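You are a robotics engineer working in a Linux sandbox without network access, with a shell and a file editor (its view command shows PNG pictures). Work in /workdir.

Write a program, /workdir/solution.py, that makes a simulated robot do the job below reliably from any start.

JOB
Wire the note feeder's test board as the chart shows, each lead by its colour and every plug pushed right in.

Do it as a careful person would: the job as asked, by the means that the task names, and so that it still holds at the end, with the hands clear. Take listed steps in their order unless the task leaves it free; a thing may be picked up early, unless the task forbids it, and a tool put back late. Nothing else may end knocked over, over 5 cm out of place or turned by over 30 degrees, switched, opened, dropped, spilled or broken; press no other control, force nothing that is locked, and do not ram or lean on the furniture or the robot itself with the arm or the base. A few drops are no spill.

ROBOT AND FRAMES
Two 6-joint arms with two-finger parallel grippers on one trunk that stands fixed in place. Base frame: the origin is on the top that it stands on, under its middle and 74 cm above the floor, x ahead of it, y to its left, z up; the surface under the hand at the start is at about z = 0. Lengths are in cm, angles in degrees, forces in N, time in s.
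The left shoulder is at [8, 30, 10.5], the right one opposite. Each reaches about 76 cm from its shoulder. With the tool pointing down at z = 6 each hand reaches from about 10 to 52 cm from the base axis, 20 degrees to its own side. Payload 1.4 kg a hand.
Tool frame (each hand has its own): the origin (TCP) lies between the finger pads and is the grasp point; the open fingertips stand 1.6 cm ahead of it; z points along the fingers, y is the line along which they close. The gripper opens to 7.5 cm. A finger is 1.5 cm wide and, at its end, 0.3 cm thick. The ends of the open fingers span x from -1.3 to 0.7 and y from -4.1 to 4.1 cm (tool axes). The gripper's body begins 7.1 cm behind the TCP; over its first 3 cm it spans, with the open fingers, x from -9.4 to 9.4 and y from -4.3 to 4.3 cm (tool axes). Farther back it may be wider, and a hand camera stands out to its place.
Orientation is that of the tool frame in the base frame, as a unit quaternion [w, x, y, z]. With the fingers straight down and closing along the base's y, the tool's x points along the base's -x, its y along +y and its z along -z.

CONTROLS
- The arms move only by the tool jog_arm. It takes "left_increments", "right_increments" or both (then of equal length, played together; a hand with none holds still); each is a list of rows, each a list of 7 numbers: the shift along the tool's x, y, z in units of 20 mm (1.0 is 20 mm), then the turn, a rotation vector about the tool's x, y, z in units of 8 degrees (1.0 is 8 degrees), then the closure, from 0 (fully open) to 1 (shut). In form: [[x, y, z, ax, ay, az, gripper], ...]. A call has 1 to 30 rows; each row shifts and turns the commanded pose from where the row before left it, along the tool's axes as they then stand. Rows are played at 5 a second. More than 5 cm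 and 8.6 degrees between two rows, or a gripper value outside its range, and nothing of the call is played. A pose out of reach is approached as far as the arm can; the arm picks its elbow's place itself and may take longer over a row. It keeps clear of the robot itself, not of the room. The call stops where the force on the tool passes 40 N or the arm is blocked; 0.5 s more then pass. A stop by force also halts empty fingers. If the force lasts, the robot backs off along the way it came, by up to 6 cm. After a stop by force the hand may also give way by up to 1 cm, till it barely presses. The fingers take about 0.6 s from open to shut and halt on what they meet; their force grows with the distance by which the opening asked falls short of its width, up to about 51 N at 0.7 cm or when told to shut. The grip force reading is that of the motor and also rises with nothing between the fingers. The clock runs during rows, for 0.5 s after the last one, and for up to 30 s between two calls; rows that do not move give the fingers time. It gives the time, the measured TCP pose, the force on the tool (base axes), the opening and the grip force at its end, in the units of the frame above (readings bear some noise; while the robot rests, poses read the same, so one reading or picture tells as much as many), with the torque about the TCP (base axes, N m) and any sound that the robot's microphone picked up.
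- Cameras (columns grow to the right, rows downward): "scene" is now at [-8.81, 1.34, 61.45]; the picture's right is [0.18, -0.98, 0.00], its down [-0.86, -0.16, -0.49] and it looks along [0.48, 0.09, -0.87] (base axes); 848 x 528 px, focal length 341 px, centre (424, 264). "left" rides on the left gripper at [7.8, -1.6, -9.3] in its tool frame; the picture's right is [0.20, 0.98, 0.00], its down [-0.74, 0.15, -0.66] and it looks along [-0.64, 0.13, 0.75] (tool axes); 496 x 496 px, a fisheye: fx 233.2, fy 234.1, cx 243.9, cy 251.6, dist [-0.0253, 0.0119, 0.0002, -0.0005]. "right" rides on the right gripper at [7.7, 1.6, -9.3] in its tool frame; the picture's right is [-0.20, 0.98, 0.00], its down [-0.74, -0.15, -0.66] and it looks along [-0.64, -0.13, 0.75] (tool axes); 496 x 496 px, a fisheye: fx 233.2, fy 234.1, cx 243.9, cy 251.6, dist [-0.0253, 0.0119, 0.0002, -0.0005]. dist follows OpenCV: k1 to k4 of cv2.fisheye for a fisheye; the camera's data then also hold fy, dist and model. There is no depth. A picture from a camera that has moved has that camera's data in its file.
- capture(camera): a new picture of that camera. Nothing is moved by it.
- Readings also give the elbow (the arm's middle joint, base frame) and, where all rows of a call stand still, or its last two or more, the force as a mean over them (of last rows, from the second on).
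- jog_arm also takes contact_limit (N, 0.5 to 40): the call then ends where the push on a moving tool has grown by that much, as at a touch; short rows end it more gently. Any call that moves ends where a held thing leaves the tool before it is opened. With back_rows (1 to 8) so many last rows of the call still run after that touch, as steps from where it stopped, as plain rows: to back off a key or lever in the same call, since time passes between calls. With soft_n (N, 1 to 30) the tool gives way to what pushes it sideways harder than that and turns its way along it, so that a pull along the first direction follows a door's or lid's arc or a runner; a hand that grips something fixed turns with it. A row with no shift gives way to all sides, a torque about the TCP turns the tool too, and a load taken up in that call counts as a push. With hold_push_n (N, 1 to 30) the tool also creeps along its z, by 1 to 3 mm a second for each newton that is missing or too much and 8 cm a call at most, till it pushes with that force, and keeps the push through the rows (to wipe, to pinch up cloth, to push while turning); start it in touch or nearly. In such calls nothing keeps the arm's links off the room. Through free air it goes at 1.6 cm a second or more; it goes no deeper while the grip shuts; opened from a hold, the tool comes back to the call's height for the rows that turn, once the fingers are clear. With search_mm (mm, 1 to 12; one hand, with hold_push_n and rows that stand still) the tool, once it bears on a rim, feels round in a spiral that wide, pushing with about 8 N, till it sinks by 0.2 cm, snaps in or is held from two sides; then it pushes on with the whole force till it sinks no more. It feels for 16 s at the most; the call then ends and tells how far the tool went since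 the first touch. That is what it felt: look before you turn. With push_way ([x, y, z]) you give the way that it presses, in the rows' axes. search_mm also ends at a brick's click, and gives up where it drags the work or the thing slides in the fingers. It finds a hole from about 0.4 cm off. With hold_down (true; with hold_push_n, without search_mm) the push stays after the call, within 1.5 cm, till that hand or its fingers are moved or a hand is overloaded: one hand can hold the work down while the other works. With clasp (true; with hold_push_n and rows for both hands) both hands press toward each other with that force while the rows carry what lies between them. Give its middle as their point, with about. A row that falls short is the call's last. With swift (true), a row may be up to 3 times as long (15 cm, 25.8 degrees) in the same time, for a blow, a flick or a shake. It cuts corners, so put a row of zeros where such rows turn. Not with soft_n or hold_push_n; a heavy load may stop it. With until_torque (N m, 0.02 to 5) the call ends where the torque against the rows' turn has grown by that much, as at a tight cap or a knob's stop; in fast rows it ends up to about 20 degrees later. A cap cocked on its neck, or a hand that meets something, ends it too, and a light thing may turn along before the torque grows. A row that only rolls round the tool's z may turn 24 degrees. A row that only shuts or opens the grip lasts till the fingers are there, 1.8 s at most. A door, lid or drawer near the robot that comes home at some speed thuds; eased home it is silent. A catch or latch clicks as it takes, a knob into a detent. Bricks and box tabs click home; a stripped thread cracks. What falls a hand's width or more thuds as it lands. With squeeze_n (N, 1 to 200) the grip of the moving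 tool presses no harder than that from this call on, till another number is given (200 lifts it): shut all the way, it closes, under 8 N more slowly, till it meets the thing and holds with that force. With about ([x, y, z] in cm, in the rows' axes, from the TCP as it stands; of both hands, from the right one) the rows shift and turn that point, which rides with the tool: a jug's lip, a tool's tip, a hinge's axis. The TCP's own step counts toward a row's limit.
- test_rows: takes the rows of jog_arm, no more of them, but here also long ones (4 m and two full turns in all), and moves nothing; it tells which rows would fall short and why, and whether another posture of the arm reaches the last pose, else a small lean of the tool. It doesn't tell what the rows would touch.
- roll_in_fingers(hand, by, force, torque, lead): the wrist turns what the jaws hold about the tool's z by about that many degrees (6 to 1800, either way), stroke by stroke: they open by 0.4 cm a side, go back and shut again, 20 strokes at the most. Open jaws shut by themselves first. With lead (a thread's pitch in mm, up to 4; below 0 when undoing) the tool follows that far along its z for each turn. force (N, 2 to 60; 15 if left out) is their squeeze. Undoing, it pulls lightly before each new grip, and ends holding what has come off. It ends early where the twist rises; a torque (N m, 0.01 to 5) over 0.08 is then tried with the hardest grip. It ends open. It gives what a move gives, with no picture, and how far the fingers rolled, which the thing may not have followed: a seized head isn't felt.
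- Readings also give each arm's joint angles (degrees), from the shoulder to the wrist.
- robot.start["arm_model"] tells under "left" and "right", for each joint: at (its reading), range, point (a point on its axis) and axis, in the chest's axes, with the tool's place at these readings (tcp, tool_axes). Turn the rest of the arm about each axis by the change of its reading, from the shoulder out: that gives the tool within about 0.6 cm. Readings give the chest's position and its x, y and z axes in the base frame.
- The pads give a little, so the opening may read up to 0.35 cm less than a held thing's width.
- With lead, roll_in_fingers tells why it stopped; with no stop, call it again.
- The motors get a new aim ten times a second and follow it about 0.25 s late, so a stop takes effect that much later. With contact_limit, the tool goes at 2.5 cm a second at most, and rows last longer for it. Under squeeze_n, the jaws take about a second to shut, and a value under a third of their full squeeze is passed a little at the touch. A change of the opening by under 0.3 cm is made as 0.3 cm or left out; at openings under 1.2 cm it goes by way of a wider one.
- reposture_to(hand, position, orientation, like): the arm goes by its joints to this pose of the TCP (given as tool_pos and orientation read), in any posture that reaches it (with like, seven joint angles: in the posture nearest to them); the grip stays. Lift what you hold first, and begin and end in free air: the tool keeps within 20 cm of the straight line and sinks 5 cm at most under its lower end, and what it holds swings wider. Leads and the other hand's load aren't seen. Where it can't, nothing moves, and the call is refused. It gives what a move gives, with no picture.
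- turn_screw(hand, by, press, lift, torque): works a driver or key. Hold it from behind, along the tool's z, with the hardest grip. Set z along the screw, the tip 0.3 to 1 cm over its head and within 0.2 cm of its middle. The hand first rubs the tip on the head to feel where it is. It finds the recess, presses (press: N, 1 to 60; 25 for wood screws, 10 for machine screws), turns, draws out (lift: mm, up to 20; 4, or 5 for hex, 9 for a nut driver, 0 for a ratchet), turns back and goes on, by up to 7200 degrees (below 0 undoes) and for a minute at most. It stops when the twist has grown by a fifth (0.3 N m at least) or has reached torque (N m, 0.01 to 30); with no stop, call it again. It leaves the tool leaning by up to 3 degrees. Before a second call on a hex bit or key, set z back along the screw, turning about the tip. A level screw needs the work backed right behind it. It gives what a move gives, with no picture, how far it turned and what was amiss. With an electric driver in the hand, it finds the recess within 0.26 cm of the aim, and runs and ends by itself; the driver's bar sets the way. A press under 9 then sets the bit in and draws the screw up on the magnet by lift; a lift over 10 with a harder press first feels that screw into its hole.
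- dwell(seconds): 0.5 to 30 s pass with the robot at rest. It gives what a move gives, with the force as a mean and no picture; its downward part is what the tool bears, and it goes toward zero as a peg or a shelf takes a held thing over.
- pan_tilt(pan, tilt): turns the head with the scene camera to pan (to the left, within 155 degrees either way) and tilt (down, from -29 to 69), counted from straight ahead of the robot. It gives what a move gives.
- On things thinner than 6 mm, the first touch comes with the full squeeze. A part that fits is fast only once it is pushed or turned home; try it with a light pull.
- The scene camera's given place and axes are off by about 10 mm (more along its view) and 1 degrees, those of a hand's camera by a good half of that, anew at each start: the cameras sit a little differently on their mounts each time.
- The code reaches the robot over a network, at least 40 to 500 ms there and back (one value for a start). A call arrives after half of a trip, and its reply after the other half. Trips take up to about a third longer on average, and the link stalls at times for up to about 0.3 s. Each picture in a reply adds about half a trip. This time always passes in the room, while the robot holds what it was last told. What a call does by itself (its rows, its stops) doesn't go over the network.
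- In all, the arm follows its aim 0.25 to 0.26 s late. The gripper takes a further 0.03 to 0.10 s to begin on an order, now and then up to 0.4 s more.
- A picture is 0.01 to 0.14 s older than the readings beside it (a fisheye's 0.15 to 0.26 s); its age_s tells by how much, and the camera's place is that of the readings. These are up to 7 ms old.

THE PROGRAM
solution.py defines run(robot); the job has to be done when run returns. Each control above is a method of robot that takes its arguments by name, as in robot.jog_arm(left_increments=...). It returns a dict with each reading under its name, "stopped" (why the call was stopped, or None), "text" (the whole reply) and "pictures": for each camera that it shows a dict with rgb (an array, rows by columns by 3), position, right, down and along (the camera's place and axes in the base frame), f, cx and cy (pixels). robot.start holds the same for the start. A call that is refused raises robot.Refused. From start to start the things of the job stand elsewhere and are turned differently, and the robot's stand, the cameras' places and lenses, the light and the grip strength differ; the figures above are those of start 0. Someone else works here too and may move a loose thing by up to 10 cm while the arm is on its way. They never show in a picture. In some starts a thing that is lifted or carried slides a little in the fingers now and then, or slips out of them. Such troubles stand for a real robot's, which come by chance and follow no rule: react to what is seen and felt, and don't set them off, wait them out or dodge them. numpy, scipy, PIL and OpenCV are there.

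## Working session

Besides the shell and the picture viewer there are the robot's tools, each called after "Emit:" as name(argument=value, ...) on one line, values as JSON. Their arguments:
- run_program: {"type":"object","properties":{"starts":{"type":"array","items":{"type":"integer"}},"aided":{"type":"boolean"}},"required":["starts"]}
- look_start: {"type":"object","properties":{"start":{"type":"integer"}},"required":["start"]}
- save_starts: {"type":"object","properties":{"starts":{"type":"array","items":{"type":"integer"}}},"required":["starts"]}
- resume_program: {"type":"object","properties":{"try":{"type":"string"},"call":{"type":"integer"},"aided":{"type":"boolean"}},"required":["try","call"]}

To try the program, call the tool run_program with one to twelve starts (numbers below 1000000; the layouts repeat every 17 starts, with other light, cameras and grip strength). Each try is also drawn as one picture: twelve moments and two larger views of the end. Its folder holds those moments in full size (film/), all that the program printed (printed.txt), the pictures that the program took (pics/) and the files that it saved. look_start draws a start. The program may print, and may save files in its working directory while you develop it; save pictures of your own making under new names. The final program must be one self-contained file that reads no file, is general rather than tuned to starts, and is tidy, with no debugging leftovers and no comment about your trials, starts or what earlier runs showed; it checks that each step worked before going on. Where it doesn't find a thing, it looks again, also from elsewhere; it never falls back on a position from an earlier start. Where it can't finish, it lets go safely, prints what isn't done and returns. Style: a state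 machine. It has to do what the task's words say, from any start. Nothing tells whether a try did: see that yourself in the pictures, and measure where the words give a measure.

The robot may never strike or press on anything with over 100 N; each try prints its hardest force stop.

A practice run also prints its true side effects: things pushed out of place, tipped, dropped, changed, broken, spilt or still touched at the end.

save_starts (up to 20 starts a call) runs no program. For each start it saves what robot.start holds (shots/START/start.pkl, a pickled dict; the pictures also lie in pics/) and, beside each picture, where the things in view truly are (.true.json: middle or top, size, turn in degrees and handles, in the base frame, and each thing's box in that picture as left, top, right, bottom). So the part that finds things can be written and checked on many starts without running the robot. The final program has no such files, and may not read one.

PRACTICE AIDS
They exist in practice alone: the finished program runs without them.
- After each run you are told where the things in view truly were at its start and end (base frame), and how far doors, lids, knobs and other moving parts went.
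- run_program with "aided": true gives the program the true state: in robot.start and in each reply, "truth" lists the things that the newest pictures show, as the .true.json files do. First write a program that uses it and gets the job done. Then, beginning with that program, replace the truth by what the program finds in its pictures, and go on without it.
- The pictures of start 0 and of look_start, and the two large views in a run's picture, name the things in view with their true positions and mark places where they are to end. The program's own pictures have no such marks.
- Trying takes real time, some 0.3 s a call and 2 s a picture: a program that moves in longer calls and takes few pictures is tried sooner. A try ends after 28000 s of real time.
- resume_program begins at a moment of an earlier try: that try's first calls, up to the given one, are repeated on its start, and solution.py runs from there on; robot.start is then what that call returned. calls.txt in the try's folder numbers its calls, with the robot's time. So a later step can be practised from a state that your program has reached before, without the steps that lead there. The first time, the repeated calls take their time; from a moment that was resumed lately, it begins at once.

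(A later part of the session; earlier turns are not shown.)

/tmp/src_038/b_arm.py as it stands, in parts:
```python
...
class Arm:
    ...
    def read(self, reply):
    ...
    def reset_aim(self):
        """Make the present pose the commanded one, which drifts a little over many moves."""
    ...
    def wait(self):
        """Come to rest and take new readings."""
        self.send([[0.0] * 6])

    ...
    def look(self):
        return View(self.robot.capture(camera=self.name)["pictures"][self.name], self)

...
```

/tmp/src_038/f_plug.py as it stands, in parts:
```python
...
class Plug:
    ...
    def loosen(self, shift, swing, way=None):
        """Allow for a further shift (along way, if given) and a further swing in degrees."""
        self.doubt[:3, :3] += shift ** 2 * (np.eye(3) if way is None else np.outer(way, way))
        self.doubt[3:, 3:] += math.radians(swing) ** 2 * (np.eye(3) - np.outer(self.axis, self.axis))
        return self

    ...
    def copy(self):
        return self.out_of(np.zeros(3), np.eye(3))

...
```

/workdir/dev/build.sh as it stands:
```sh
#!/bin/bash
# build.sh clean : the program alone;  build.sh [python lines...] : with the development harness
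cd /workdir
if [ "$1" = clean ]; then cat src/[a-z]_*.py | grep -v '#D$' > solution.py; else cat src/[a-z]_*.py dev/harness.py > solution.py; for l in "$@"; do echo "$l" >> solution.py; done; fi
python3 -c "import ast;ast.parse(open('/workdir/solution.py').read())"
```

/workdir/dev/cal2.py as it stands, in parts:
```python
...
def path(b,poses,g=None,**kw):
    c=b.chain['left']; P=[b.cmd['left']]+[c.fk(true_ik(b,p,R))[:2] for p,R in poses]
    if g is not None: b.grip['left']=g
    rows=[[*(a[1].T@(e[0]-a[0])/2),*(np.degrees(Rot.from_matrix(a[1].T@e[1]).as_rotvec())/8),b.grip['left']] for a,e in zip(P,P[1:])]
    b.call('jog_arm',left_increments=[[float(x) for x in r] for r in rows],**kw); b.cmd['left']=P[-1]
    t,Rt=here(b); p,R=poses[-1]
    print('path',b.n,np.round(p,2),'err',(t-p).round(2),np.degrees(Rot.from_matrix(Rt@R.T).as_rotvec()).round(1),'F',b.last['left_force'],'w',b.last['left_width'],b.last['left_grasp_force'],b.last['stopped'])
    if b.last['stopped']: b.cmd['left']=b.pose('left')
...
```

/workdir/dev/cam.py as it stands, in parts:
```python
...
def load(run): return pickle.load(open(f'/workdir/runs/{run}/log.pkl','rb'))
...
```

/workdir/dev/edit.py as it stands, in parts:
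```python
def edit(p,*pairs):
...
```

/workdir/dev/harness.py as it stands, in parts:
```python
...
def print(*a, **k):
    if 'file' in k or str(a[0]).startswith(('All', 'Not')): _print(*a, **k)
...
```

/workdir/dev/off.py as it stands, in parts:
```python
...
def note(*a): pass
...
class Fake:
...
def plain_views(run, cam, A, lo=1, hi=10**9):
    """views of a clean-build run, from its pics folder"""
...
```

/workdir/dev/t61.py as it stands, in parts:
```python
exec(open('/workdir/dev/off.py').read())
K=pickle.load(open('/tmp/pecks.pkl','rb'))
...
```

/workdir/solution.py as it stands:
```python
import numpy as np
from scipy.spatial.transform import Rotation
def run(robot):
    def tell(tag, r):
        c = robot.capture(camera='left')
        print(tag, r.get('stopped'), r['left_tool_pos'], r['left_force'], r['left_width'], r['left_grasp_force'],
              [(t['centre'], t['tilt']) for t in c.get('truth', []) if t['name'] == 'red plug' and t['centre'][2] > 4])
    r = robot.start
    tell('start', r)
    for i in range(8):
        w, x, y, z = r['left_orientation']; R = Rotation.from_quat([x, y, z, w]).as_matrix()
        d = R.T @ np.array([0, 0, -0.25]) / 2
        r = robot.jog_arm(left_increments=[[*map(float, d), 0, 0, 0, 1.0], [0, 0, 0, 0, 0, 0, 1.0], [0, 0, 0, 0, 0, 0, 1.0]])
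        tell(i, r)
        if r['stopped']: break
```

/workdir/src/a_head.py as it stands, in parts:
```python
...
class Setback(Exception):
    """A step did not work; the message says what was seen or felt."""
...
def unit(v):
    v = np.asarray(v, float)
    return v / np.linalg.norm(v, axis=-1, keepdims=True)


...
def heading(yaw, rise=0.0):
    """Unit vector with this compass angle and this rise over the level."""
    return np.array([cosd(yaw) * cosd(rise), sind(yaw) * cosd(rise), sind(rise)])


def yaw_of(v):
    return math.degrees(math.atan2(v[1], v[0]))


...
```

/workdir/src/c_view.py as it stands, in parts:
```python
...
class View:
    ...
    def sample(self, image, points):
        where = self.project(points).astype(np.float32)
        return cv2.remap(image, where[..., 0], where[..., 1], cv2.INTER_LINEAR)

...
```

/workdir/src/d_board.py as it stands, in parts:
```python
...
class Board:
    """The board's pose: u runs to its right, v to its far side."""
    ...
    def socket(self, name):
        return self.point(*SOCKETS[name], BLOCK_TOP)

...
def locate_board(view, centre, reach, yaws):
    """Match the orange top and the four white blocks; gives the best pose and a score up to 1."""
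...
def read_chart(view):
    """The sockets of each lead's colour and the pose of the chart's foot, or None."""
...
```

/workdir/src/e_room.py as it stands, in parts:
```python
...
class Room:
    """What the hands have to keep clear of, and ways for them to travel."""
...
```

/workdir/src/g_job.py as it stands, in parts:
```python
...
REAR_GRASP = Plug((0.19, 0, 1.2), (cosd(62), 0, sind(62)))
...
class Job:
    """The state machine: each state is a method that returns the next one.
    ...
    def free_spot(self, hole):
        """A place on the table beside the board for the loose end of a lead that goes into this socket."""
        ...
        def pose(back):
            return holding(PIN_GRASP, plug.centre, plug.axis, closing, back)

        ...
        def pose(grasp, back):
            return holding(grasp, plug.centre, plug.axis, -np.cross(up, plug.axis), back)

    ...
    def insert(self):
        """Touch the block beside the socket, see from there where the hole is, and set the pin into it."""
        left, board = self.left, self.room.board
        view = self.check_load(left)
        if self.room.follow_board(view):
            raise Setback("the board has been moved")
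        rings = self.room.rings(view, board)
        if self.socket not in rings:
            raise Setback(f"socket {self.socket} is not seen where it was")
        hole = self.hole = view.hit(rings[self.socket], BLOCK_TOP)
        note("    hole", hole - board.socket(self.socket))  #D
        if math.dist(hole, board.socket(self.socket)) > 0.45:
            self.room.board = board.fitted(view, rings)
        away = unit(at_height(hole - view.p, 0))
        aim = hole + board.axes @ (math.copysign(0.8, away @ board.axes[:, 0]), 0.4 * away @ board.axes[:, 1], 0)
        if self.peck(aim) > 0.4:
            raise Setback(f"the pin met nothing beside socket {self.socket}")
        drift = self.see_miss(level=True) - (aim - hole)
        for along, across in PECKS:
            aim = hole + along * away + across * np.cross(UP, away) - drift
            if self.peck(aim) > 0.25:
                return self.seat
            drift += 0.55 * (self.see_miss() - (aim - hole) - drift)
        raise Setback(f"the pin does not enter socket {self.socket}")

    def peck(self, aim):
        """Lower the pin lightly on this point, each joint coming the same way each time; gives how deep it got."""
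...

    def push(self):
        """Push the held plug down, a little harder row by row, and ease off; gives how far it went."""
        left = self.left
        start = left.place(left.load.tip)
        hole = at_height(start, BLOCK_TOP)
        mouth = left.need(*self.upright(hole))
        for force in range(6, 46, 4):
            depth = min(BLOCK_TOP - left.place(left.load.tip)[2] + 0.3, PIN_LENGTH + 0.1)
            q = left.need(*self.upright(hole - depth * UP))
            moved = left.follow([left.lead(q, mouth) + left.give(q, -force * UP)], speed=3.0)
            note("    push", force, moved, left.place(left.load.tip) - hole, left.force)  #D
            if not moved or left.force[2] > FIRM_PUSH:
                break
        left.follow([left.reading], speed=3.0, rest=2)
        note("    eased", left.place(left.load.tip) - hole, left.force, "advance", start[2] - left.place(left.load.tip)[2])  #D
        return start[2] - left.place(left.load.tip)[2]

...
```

View /tmp/m0.png

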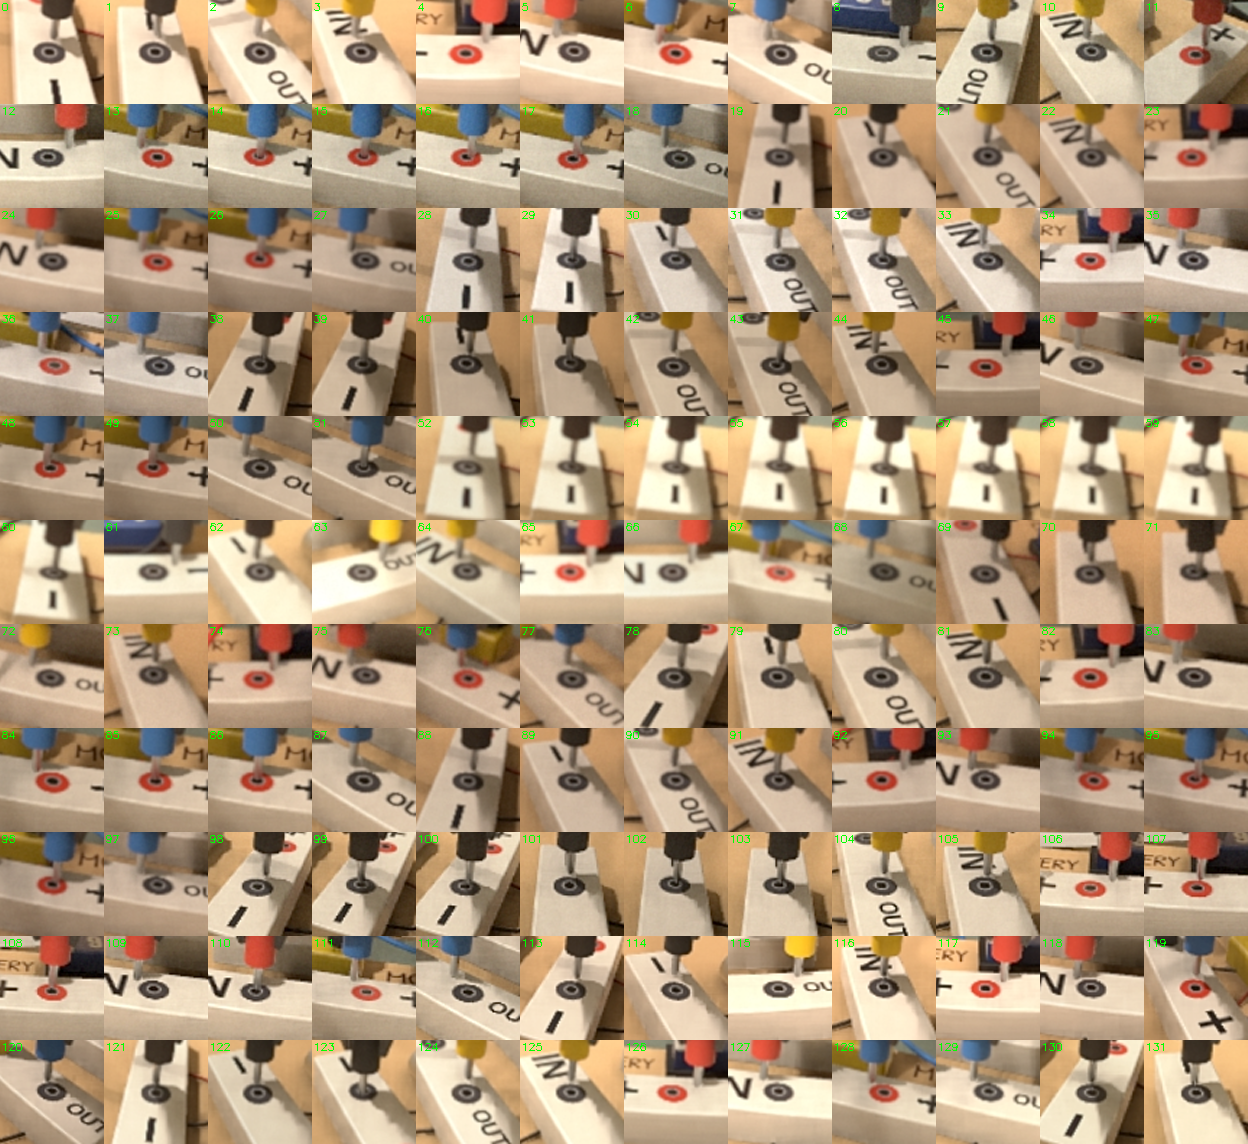

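View /tmp/m1.png

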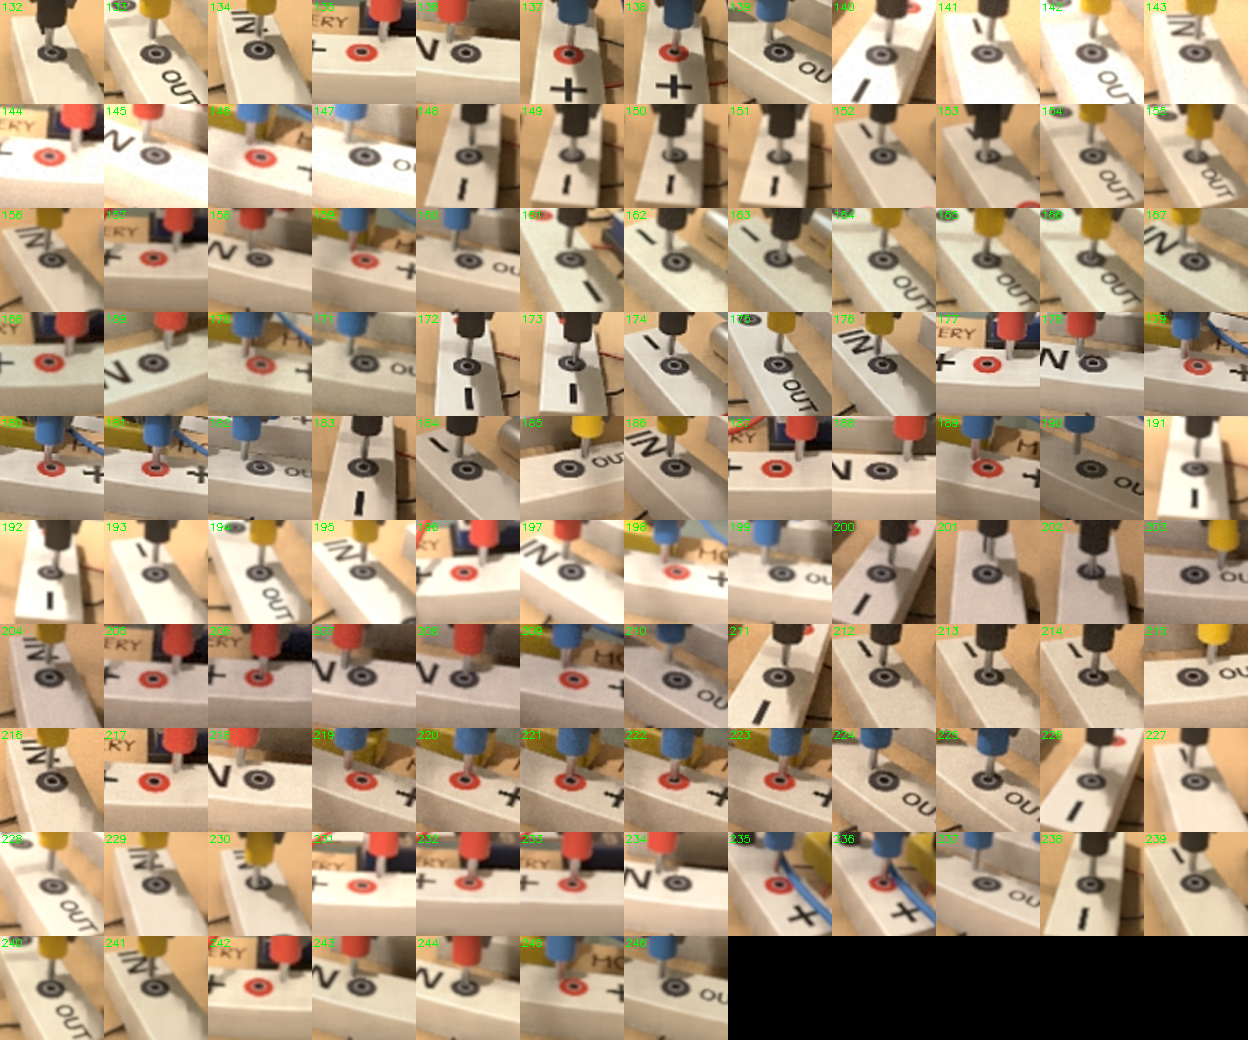

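```bash
cd /workdir; python3 - <<'E'
import sys; sys.path.insert(0,'/workdir/dev')
from edit import edit
edit('g_job.py',
("""            if self.peck(aim) > 0.25:
                return self.seat
""","""            if self.peck(aim) > 0.25:
                if self.cord_in_way():
                    raise Setback(f"a cord lies under the plug at socket {self.socket}")
                return self.seat
"""),
("""    def push(self):
""","""    def cord_in_way(self):
        \"\"\"Whether a loose cord is seen on the block so near the socket that the plug would pinch it.\"\"\"
        view = self.left.look()
        facing = yaw_of(view.p - self.hole)
        arc = self.hole + 1.05 * np.array([[heading(facing + angle) for angle in range(-120, 121, 5)]])
        note("    cord", view.tag, {colour: round(float(view.sample(view.hue(colour), arc).max()), 2) for colour in self.todo})  #D
        return any(view.sample(view.hue(colour), arc).max() > 0.85 for colour in self.todo)

    def push(self):
"""))
E
cat dev/res.py; tail -8 dev/harness.py
cat > dev/mk403.py <<'E'
exec(open('/workdir/dev/off.py').read())
import base64
st=pickle.load(open('/workdir/shots/403/start.pkl','rb')); rob=Fake(st)
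job=Job(rob); E,b=pickle.load(open('/tmp/cal_038_start403.pkl','rb'))
job.left.errors,job.right.errors=E['left'],E['right']
sv=plain_views('038_start403','scene',{},1,30)[-1]
job.wiring,foot=read_chart(sv)
B0,_=locate_board(sv,np.array([32.0,15,0]),45,range(-180,0,3)); B=Board(*b); foot.centre+=B.centre-B0.centre
job.room=Room(B,foot,(job.left,job.right))
for c in('black','yellow'):
    for n in job.wiring[c]: job.room.seated[n]=c; job.home.add(n)
job.todo=['red','red','blue','blue']; job.colour='red'; job.socket='BATTERY +'
job.left.load=REAR_GRASP.copy().loosen(0.15,3); job.left.opening=0.0; job.right.opening=2.4
job.trailing=job.free_spot(B.socket(job.socket))
def _plain(x):
    if isinstance(x, Fake): return ('$robot',)
    if isinstance(x, (Arm, Chain, Board, Room, Plug, Job)): return ('$' + type(x).__name__, {k: _plain(v) for k, v in vars(x).items() if k != 'survey'})
    if isinstance(x, dict): return {k: _plain(v) for k, v in x.items()}
    if isinstance(x, (list, tuple)): return type(x)(_plain(v) for v in x)
    return x
print('RESUME =',{0:base64.b64encode(zlib.compress(pickle.dumps(('dev_start',_plain(job))))).decode()})
print('''def dev_start(self):
    for a in (self.left, self.right):
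        a.wait(); a.q = a.reading; a.reset_aim()
    self.closing = self.left.pose()[1][:, 1] * (1, 1, 0); self.closing = unit(self.closing); self.sides_tried = [self.closing]
    self.again = self.approach
    return self.insert
Job.dev_start = dev_start''')
E
bash dev/build.sh MORE=2 "$(python3 dev/mk403.py)"; tail -c 400 solution.py
```

```text
"""res.py run:call ... -> prints a RESUME line (keyed by the robot's time at that call)"""
import sys,pickle,zlib,base64,glob
R={}
for a in sys.argv[1:]:
    run,call=a.split(':'); d=glob.glob(f'/workdir/runs/{run}')[0]; S=pickle.load(open(d+'/states.pkl','rb')); log=pickle.load(open(d+'/log.pkl','rb'))
    t=next(r['time'] for n,k,r in log[int(call)::-1] if 'time' in r); R[t]=base64.b64encode(zlib.compress(S[int(call)])).decode()
print('RESUME='+repr(R))
def print(*a, **k):
    if 'file' in k or str(a[0]).startswith(('All', 'Not')): _print(*a, **k)
ONLY = None
def restrict(job):
    if ONLY:
        for c in job.todo[:job.todo.index(ONLY[0])]:
            for n in job.wiring[c]: job.room.seated[n] = c
        job.todo = [c for c in job.todo if c in ONLY]
6oG5Lr0oBh+fsvVl3NmdMuOjEOOj2uV1Hcsg5KNaXjRIUyz+lUcYQuRk+reI24fw3UBG/qTNbjT42x0BY='}
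def dev_start(self):
    for a in (self.left, self.right):
        a.wait(); a.q = a.reading; a.reset_aim()
    self.closing = self.left.pose()[1][:, 1] * (1, 1, 0); self.closing = unit(self.closing); self.sides_tried = [self.closing]
    self.again = self.approach
    return self.insert
Job.dev_start = dev_start
```

Emit:
resume_program(try="038_start403", call=522, aided=true)

```text
start 403: the program ran to its end; ended at 1281 s after 244 calls; force stops 0; side effects: none; picture: runs/043_start403/film.png
truly, at the start (base frame, cm): red lead middle [25.2, -1.8, 0.3]; red plug middle [33.6, 3.1, 0.6], turned 101.0 degrees; red plug middle [34.9, -0.6, 0.6], turned -67.0 degrees; yellow lead middle [27.9, -6.7, 0.3]; yellow plug middle [37.5, -4.5, 0.6], turned 87.0 degrees; yellow plug middle [37.5, -8.5, 0.6], turned -82.0 degrees; blue lead middle [40.5, 52.2, 0.3]; blue plug middle [36.3, 61.0, 0.6], turned -178.0 degrees; blue plug middle [40.2, 61.9, 0.6], turned 25.0 degrees; black lead middle [34.9, -18.4, 0.3]; black plug middle [43.3, -13.4, 0.6], turned 98.0 degrees; black plug middle [44.6, -17.2, 0.6], turned -59.0 degrees; test board middle [30.0, 26.2, 3.0], turned -100.0 degrees; wiring chart middle [59.5, 21.3, 13.3], turned -87.0 degrees
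truly, at the end (base frame, cm): red lead middle [36.3, 38.0, 9.5]; red plug middle [29.0, 37.6, 5.8], turned 106.0 degrees; red plug middle [34.9, 36.5, 5.8], turned 32.0 degrees; yellow lead middle [27.9, 27.1, 14.6]; yellow plug middle [25.9, 19.8, 5.8], turned 65.0 degrees; yellow plug middle [28.3, 33.6, 5.8], turned 47.0 degrees; blue lead middle [40.5, 52.1, 0.3]; blue plug middle [36.0, 60.8, 0.6], turned 46.0 degrees; blue plug middle [40.2, 61.9, 0.6], turned 69.0 degrees; black lead middle [32.0, 26.0, 14.2]; black plug middle [31.8, 18.8, 5.8], turned 77.0 degrees; black plug middle [34.2, 32.6, 5.8], turned 54.0 degrees; test board middle [30.0, 26.2, 3.0], turned -100.0 degrees; wiring chart middle [59.5, 21.3, 13.3], turned -87.0 degrees
```

```bash
cd /workdir; grep -v "observe\|settle\|push \|belief" runs/043_start403/notes.txt | cut -c1-190 | head -130
```

```text
STATE dev_start red BATTERY + call 0 t 853.9
STATE insert red BATTERY + call 4 t 857.1
    load [0.26 0.02 1.15] 61.69 -0.01 width 1.12 quality 0.43 0.43
    board 0.47 0.47 [ 0.05 -0.3   0.  ]
    hole [-0.02 -0.02 -0.  ]
    peck [ 0.24 -0.86  0.  ] depth 0.12 [-0.8  0.2  7.2] truth (array([-0.11,  0.12,  3.8 ]), 1)
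    miss [ 0.37 -0.96  0.  ] True tilt [ 1.28 -0.85] truth (array([0.94, 0.51, 0.  ]), 1)
    peck [-0.13  0.1   0.  ] depth 0.0 [0.4 1.6 9.1] truth (array([0.94, 0.51, 0.  ]), 1)
    miss [-0.16 -0.03  0.  ] False tilt [-1.26 -0.22] truth (array([0.07, 0.25, 0.  ]), 2)
    peck [-0.04  0.12 -0.  ] depth 0.01 [0.2 0.7 9.6] truth (array([0.07, 0.25, 0.  ]), 2)
    miss [-0.14 -0.01  0.  ] False tilt [-1.61  0.11] truth (array([0.07, 0.25, 0.  ]), 2)
    peck [-0.05  0.16 -0.  ] depth 0.32 [0.9 0.3 5.1] truth (array([0.07, 0.25, 0.  ]), 2)
    cord 14 {'red': 1.0, 'blue': 0.0}
SETBACK insert a cord lies under the plug at socket BATTERY +
STATE recover red BATTERY + call 14 t 878.3
STATE approach red BATTERY + call 17 t 881.3
  swing [33.84 59.14  0.  ] [33.84 59.14  0.  ] [-33.65  -0.99   0.  ]
  approach 200.12 [ -19.84    4.55   99.39   78.07   64.89 -101.56]
STATE insert red BATTERY + call 22 t 905.3
    load [0.31 0.   1.  ] 64.15 -0.01 width 1.12 quality 0.44 0.44
    board 0.58 0.58 [-0.59 -0.11  0.  ]
    hole [ 0.03  0.   -0.  ]
    peck [ 0.05 -0.82  0.  ] depth -0.09 [1.  1.6 8.4] truth (array([0.2 , 0.07, 3.8 ]), 3)
    miss [ 0.22 -0.71  0.  ] False tilt [0.7  1.36] truth (array([0.97, 0.31, 0.  ]), 4)
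    peck [-0.17 -0.11  0.  ] depth 0.04 [-0.2  2.2  8.9] truth (array([0.97, 0.31, 0.  ]), 4)
    miss [-0.02 -0.04  0.  ] False tilt [0.25 0.48] truth (array([ 0.32, -0.01,  0.  ]), 3)
    peck [-0.16 -0.09  0.  ] depth 0.32 [-0.7  0.6  3.9] truth (array([ 0.32, -0.01,  0.  ]), 3)
    cord 30 {'red': 1.0, 'blue': 0.0}
SETBACK insert a cord lies under the plug at socket BATTERY +
STATE recover red BATTERY + call 30 t 920.5
STATE fetch red BATTERY + call 33 t 923.5
STATE find red BATTERY + call 38 t 936.1
    board 0.45 0.44 [-1.23  0.08  0.  ]
  look_over left [39.72 50.36  0.  ] 40 {'red': [([40.9, 51.2, 0.6], 2.05), ([37.4, 55.4, 0.6], 1.77), ([37.1, 51.9, 0.6], 1.45)], 'blue': [([35.4, 60.5, 0.6], 1.84), ([39.3, 61.4, 0.7], 1.8
    board 0.15 0.12 [-1.63  0.62  0.  ]
  look_over left [40.86 51.21  0.63] 42 {'red': [([40.8, 51.1, 0.6], 1.94), ([37.4, 55.2, 0.6], 1.83), ([37.2, 51.4, 0.6], 1.4)], 'blue': [([35.4, 60.5, 0.6], 1.69), ([39.3, 61.4, 0.6], 1.66
STATE pick red BATTERY + call 42 t 942.7
  pick left [40.81 51.14  0.59] [ 0.63 -0.78  0.01] -1 0 172.49 cost 2.49 True
    down [0.14 0.13 0.01] [0.1 1.2 5.2]
    load [-0.75  0.02  1.11] 173.55 -0.0 width 1.13 quality 0.48 0.47
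STATE present red BATTERY + call 60 t 968.3
  swing [37.37 55.24  0.62] [20.17 -6.34  0.  ] [33.22 -2.95  0.  ]
  station [30.49  1.25 20.26] -104.81 [-0.65  0.17  0.74] [ 0.24  0.38  0.13  0.18 -0.73]
STATE clamp red BATTERY + call 66 t 997.2
    load [-0.72  0.01  1.07] 172.64 -0.0 width 1.13 quality 0.41 0.41
    clamped 0.2 [-0.8  2.3 -0.1] [ 1.8 -2.2  1.4]
STATE regrasp red BATTERY + call 81 t 1014.3
    load [ 0.16 -0.01  1.26] 66.97 -0.01 width 1.13 quality 0.6 0.6
STATE approach red BATTERY + call 99 t 1039.8
  swing [20.17 -6.34  0.  ] [33.84 59.14  0.  ] [-33.65  -0.99   0.  ]
  approach 250.12 [-16.46  -6.09 109.66  57.39  74.86 -44.71]
STATE insert red BATTERY + call 106 t 1066.4
    load [ 0.19 -0.    1.3 ] 67.7 0.0 width 1.13 quality 0.49 0.49
    board 0.49 0.49 [ 0.05 -0.3   0.  ]
    hole [-0.04 -0.01  0.  ]
    peck [ 0.25 -0.86  0.  ] depth 0.02 [-0.1  1.4  8.1] truth (array([0.05, 0.35, 3.9 ]), 5)
    miss [ 0.25 -1.01  0.  ] True tilt [0.89 0.74] truth (array([1.02, 0.62, 0.  ]), 6)
    peck [-0.01  0.15  0.  ] depth 0.35 [0.5 1.3 4.9] truth (array([1.02, 0.62, 0.  ]), 6)
    cord 112 {'red': 0.0, 'blue': 0.0}
STATE seat red BATTERY + call 112 t 1077.3
    eased [-0.07  0.01 -0.72] [-0.4 -0.1  4.1] advance 0.39
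    truth (array([ 0.1 ,  0.05, -0.7 ]), 3)
    eased [-0.08  0.02 -1.53] [-1.3 -0.7  5. ] advance 0.81
    truth (array([ 0.01,  0.04, -1.4 ]), 1)
    eased [-0.08 -0.09 -1.62] [-1.8 -0.7  4.4] advance 0.09
STATE check red BATTERY + call 145 t 1128.8
    check 147 BATTERY + (array([0.02, 0.07, 0.05]), np.float64(0.5630222288284175)) truth (array([ 0.01,  0.04, -1.4 ]), 0)
STATE find red BATTERY + call 148 t 1131.9
    board 0.46 0.47 [-0.89 -0.16  0.  ]
  look_over left [33.84 56.71  0.  ] 150 {'red': [([36.9, 55.3, 0.6], 1.86)], 'blue': [([39.3, 61.4, 0.6], 1.94), ([35.3, 60.5, 0.6], 1.92)]}
    board 0.39 0.34 [-1.53  0.03  0.  ]
  look_over left [36.9  55.34  0.6 ] 152 {'red': [([36.8, 55.3, 0.6], 1.87)], 'blue': [([39.3, 61.3, 0.6], 1.93), ([35.3, 60.4, 0.6], 1.9)]}
STATE pick red BATTERY + call 152 t 1138.3
  pick left [36.82 55.26  0.58] [0.09 1.   0.02] -1 0 173.28 cost -0.26 False
    down [ 0.02 -0.02 -0.18] [ 0.  -0.1  0.8]
    load [-0.84  0.03  0.74] 162.67 -0.01 width 1.12 quality 0.26 0.26
STATE present red BATTERY + call 165 t 1155.6
  station [33.67 24.39 23.51] -67.84 [-0.68 -0.28  0.67] [ 0.32  0.43 -0.24  0.06 -0.05]
STATE clamp red BATTERY + call 167 t 1162.8
    load [-0.8   0.02  0.7 ] 161.28 -0.02 width 1.12 quality 0.23 0.23
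    clamped 0.2 [-1.6  0.5  0.2] [0.5 0.  2.3]
STATE regrasp red BATTERY + call 183 t 1183.0
    load [0.38 0.02 1.02] 65.31 -0.01 width 1.13 quality 0.46 0.48
STATE approach red BATTERY + call 199 t 1207.8
  approach 270.12 [-21.82 -20.89 121.86  55.    78.86 -30.14]
STATE insert red SWITCH IN call 201 t 1215.7
    load [0.38 0.   1.01] 66.44 0.0 width 1.12 quality 0.33 0.33
    board 0.48 0.48 [ 0.05 -0.3   0.  ]
    hole [-0.01 -0.06  0.  ]
    peck [0.53 0.72 0.  ] depth -0.04 [-0.9  0.6 10.4] truth (array([ 0.01,  6.04, -1.4 ]), 0)
    miss [0.76 0.63 0.  ] True tilt [ 0.74 -0.46] truth (array([-0.77,  0.62,  0.  ]), 3)
    peck [-0.23  0.09  0.  ] depth 0.35 [0.  1.4 4.7] truth (array([-0.77,  0.62,  0.  ]), 3)
    cord 207 {'red': 0.0, 'blue': 0.0}
STATE seat red SWITCH IN call 207 t 1225.7
    eased [-0.09  0.02 -0.9 ] [-1.  -1.7  3.7] advance 0.55
    truth (array([ 0.05,  0.05, -0.9 ]), 1)
    eased [-0.06 -0.03 -1.49] [0.2 0.5 3.9] advance 0.59
    truth (array([-0.05,  0.04, -1.4 ]), 1)
    eased [-0.05 -0.03 -1.55] [-0.6  0.3  3.3] advance 0.06
STATE check red SWITCH IN call 241 t 1277.8
    check 243 SWITCH IN (array([0.  , 0.1 , 0.03]), np.float64(0.6178081428253657)) truth (array([-0.05,  0.04, -1.4 ]), 1)
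STATE find red SWITCH IN call 244 t 1280.8
```

```bash
cd /workdir; python3 - <<'E'
import cv2,glob,numpy as np,os,pickle
log=pickle.load(open('runs/043_start403/log.pkl','rb'))
caps=[i for i,(n,kw,r) in enumerate(log) if n=='capture' and kw['camera']=='left']
fs=sorted(glob.glob('runs/043_start403/pics/*_left.png'),key=lambda f:int(os.path.basename(f).split('_')[0]))
fs=fs[len(fs)-len(caps):]; M=dict(zip(caps,fs)); print(caps[:24])
ims=[]
for c in (6,14,24,30,108,112):
    a=cv2.imread(M[c]); a=((a/255.)**0.7*255).astype(np.uint8)
    ims.append(cv2.resize(np.rot90(a[20:400,54:434],2),(420,420),interpolation=cv2.INTER_CUBIC))
cv2.imwrite('/tmp/m.png',np.vstack([np.hstack(ims[:3]),np.hstack(ims[3:])]))
E
```

```text
[6, 8, 10, 12, 14, 24, 26, 28, 30, 40, 42, 46, 51, 60, 68, 85, 87, 89, 99, 108, 110, 112, 121, 133]
```

View /tmp/m.png

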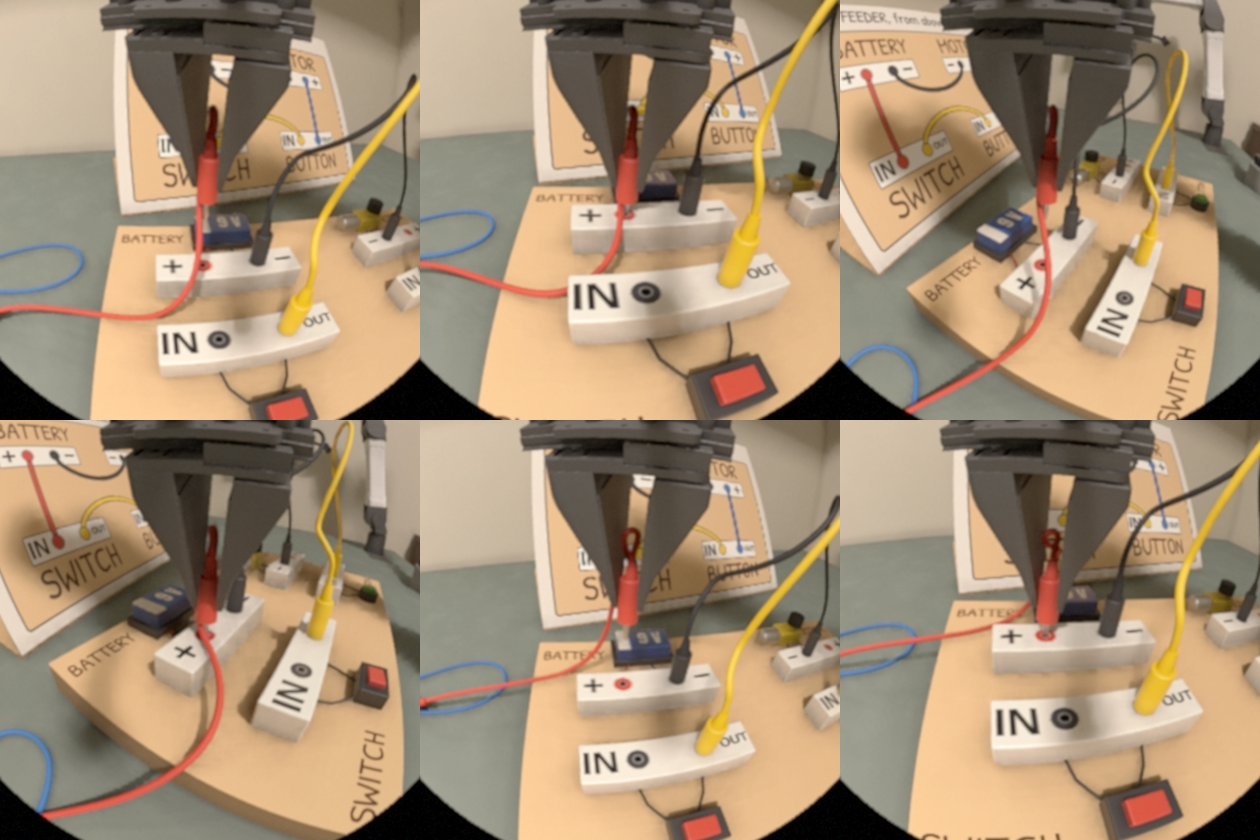

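```bash
cd /workdir; bash dev/build.sh clean; python3 dev/lint.py; cp solution.py /tmp/sol_044.py; bash dev/build.sh
```

```text
(no output)
```

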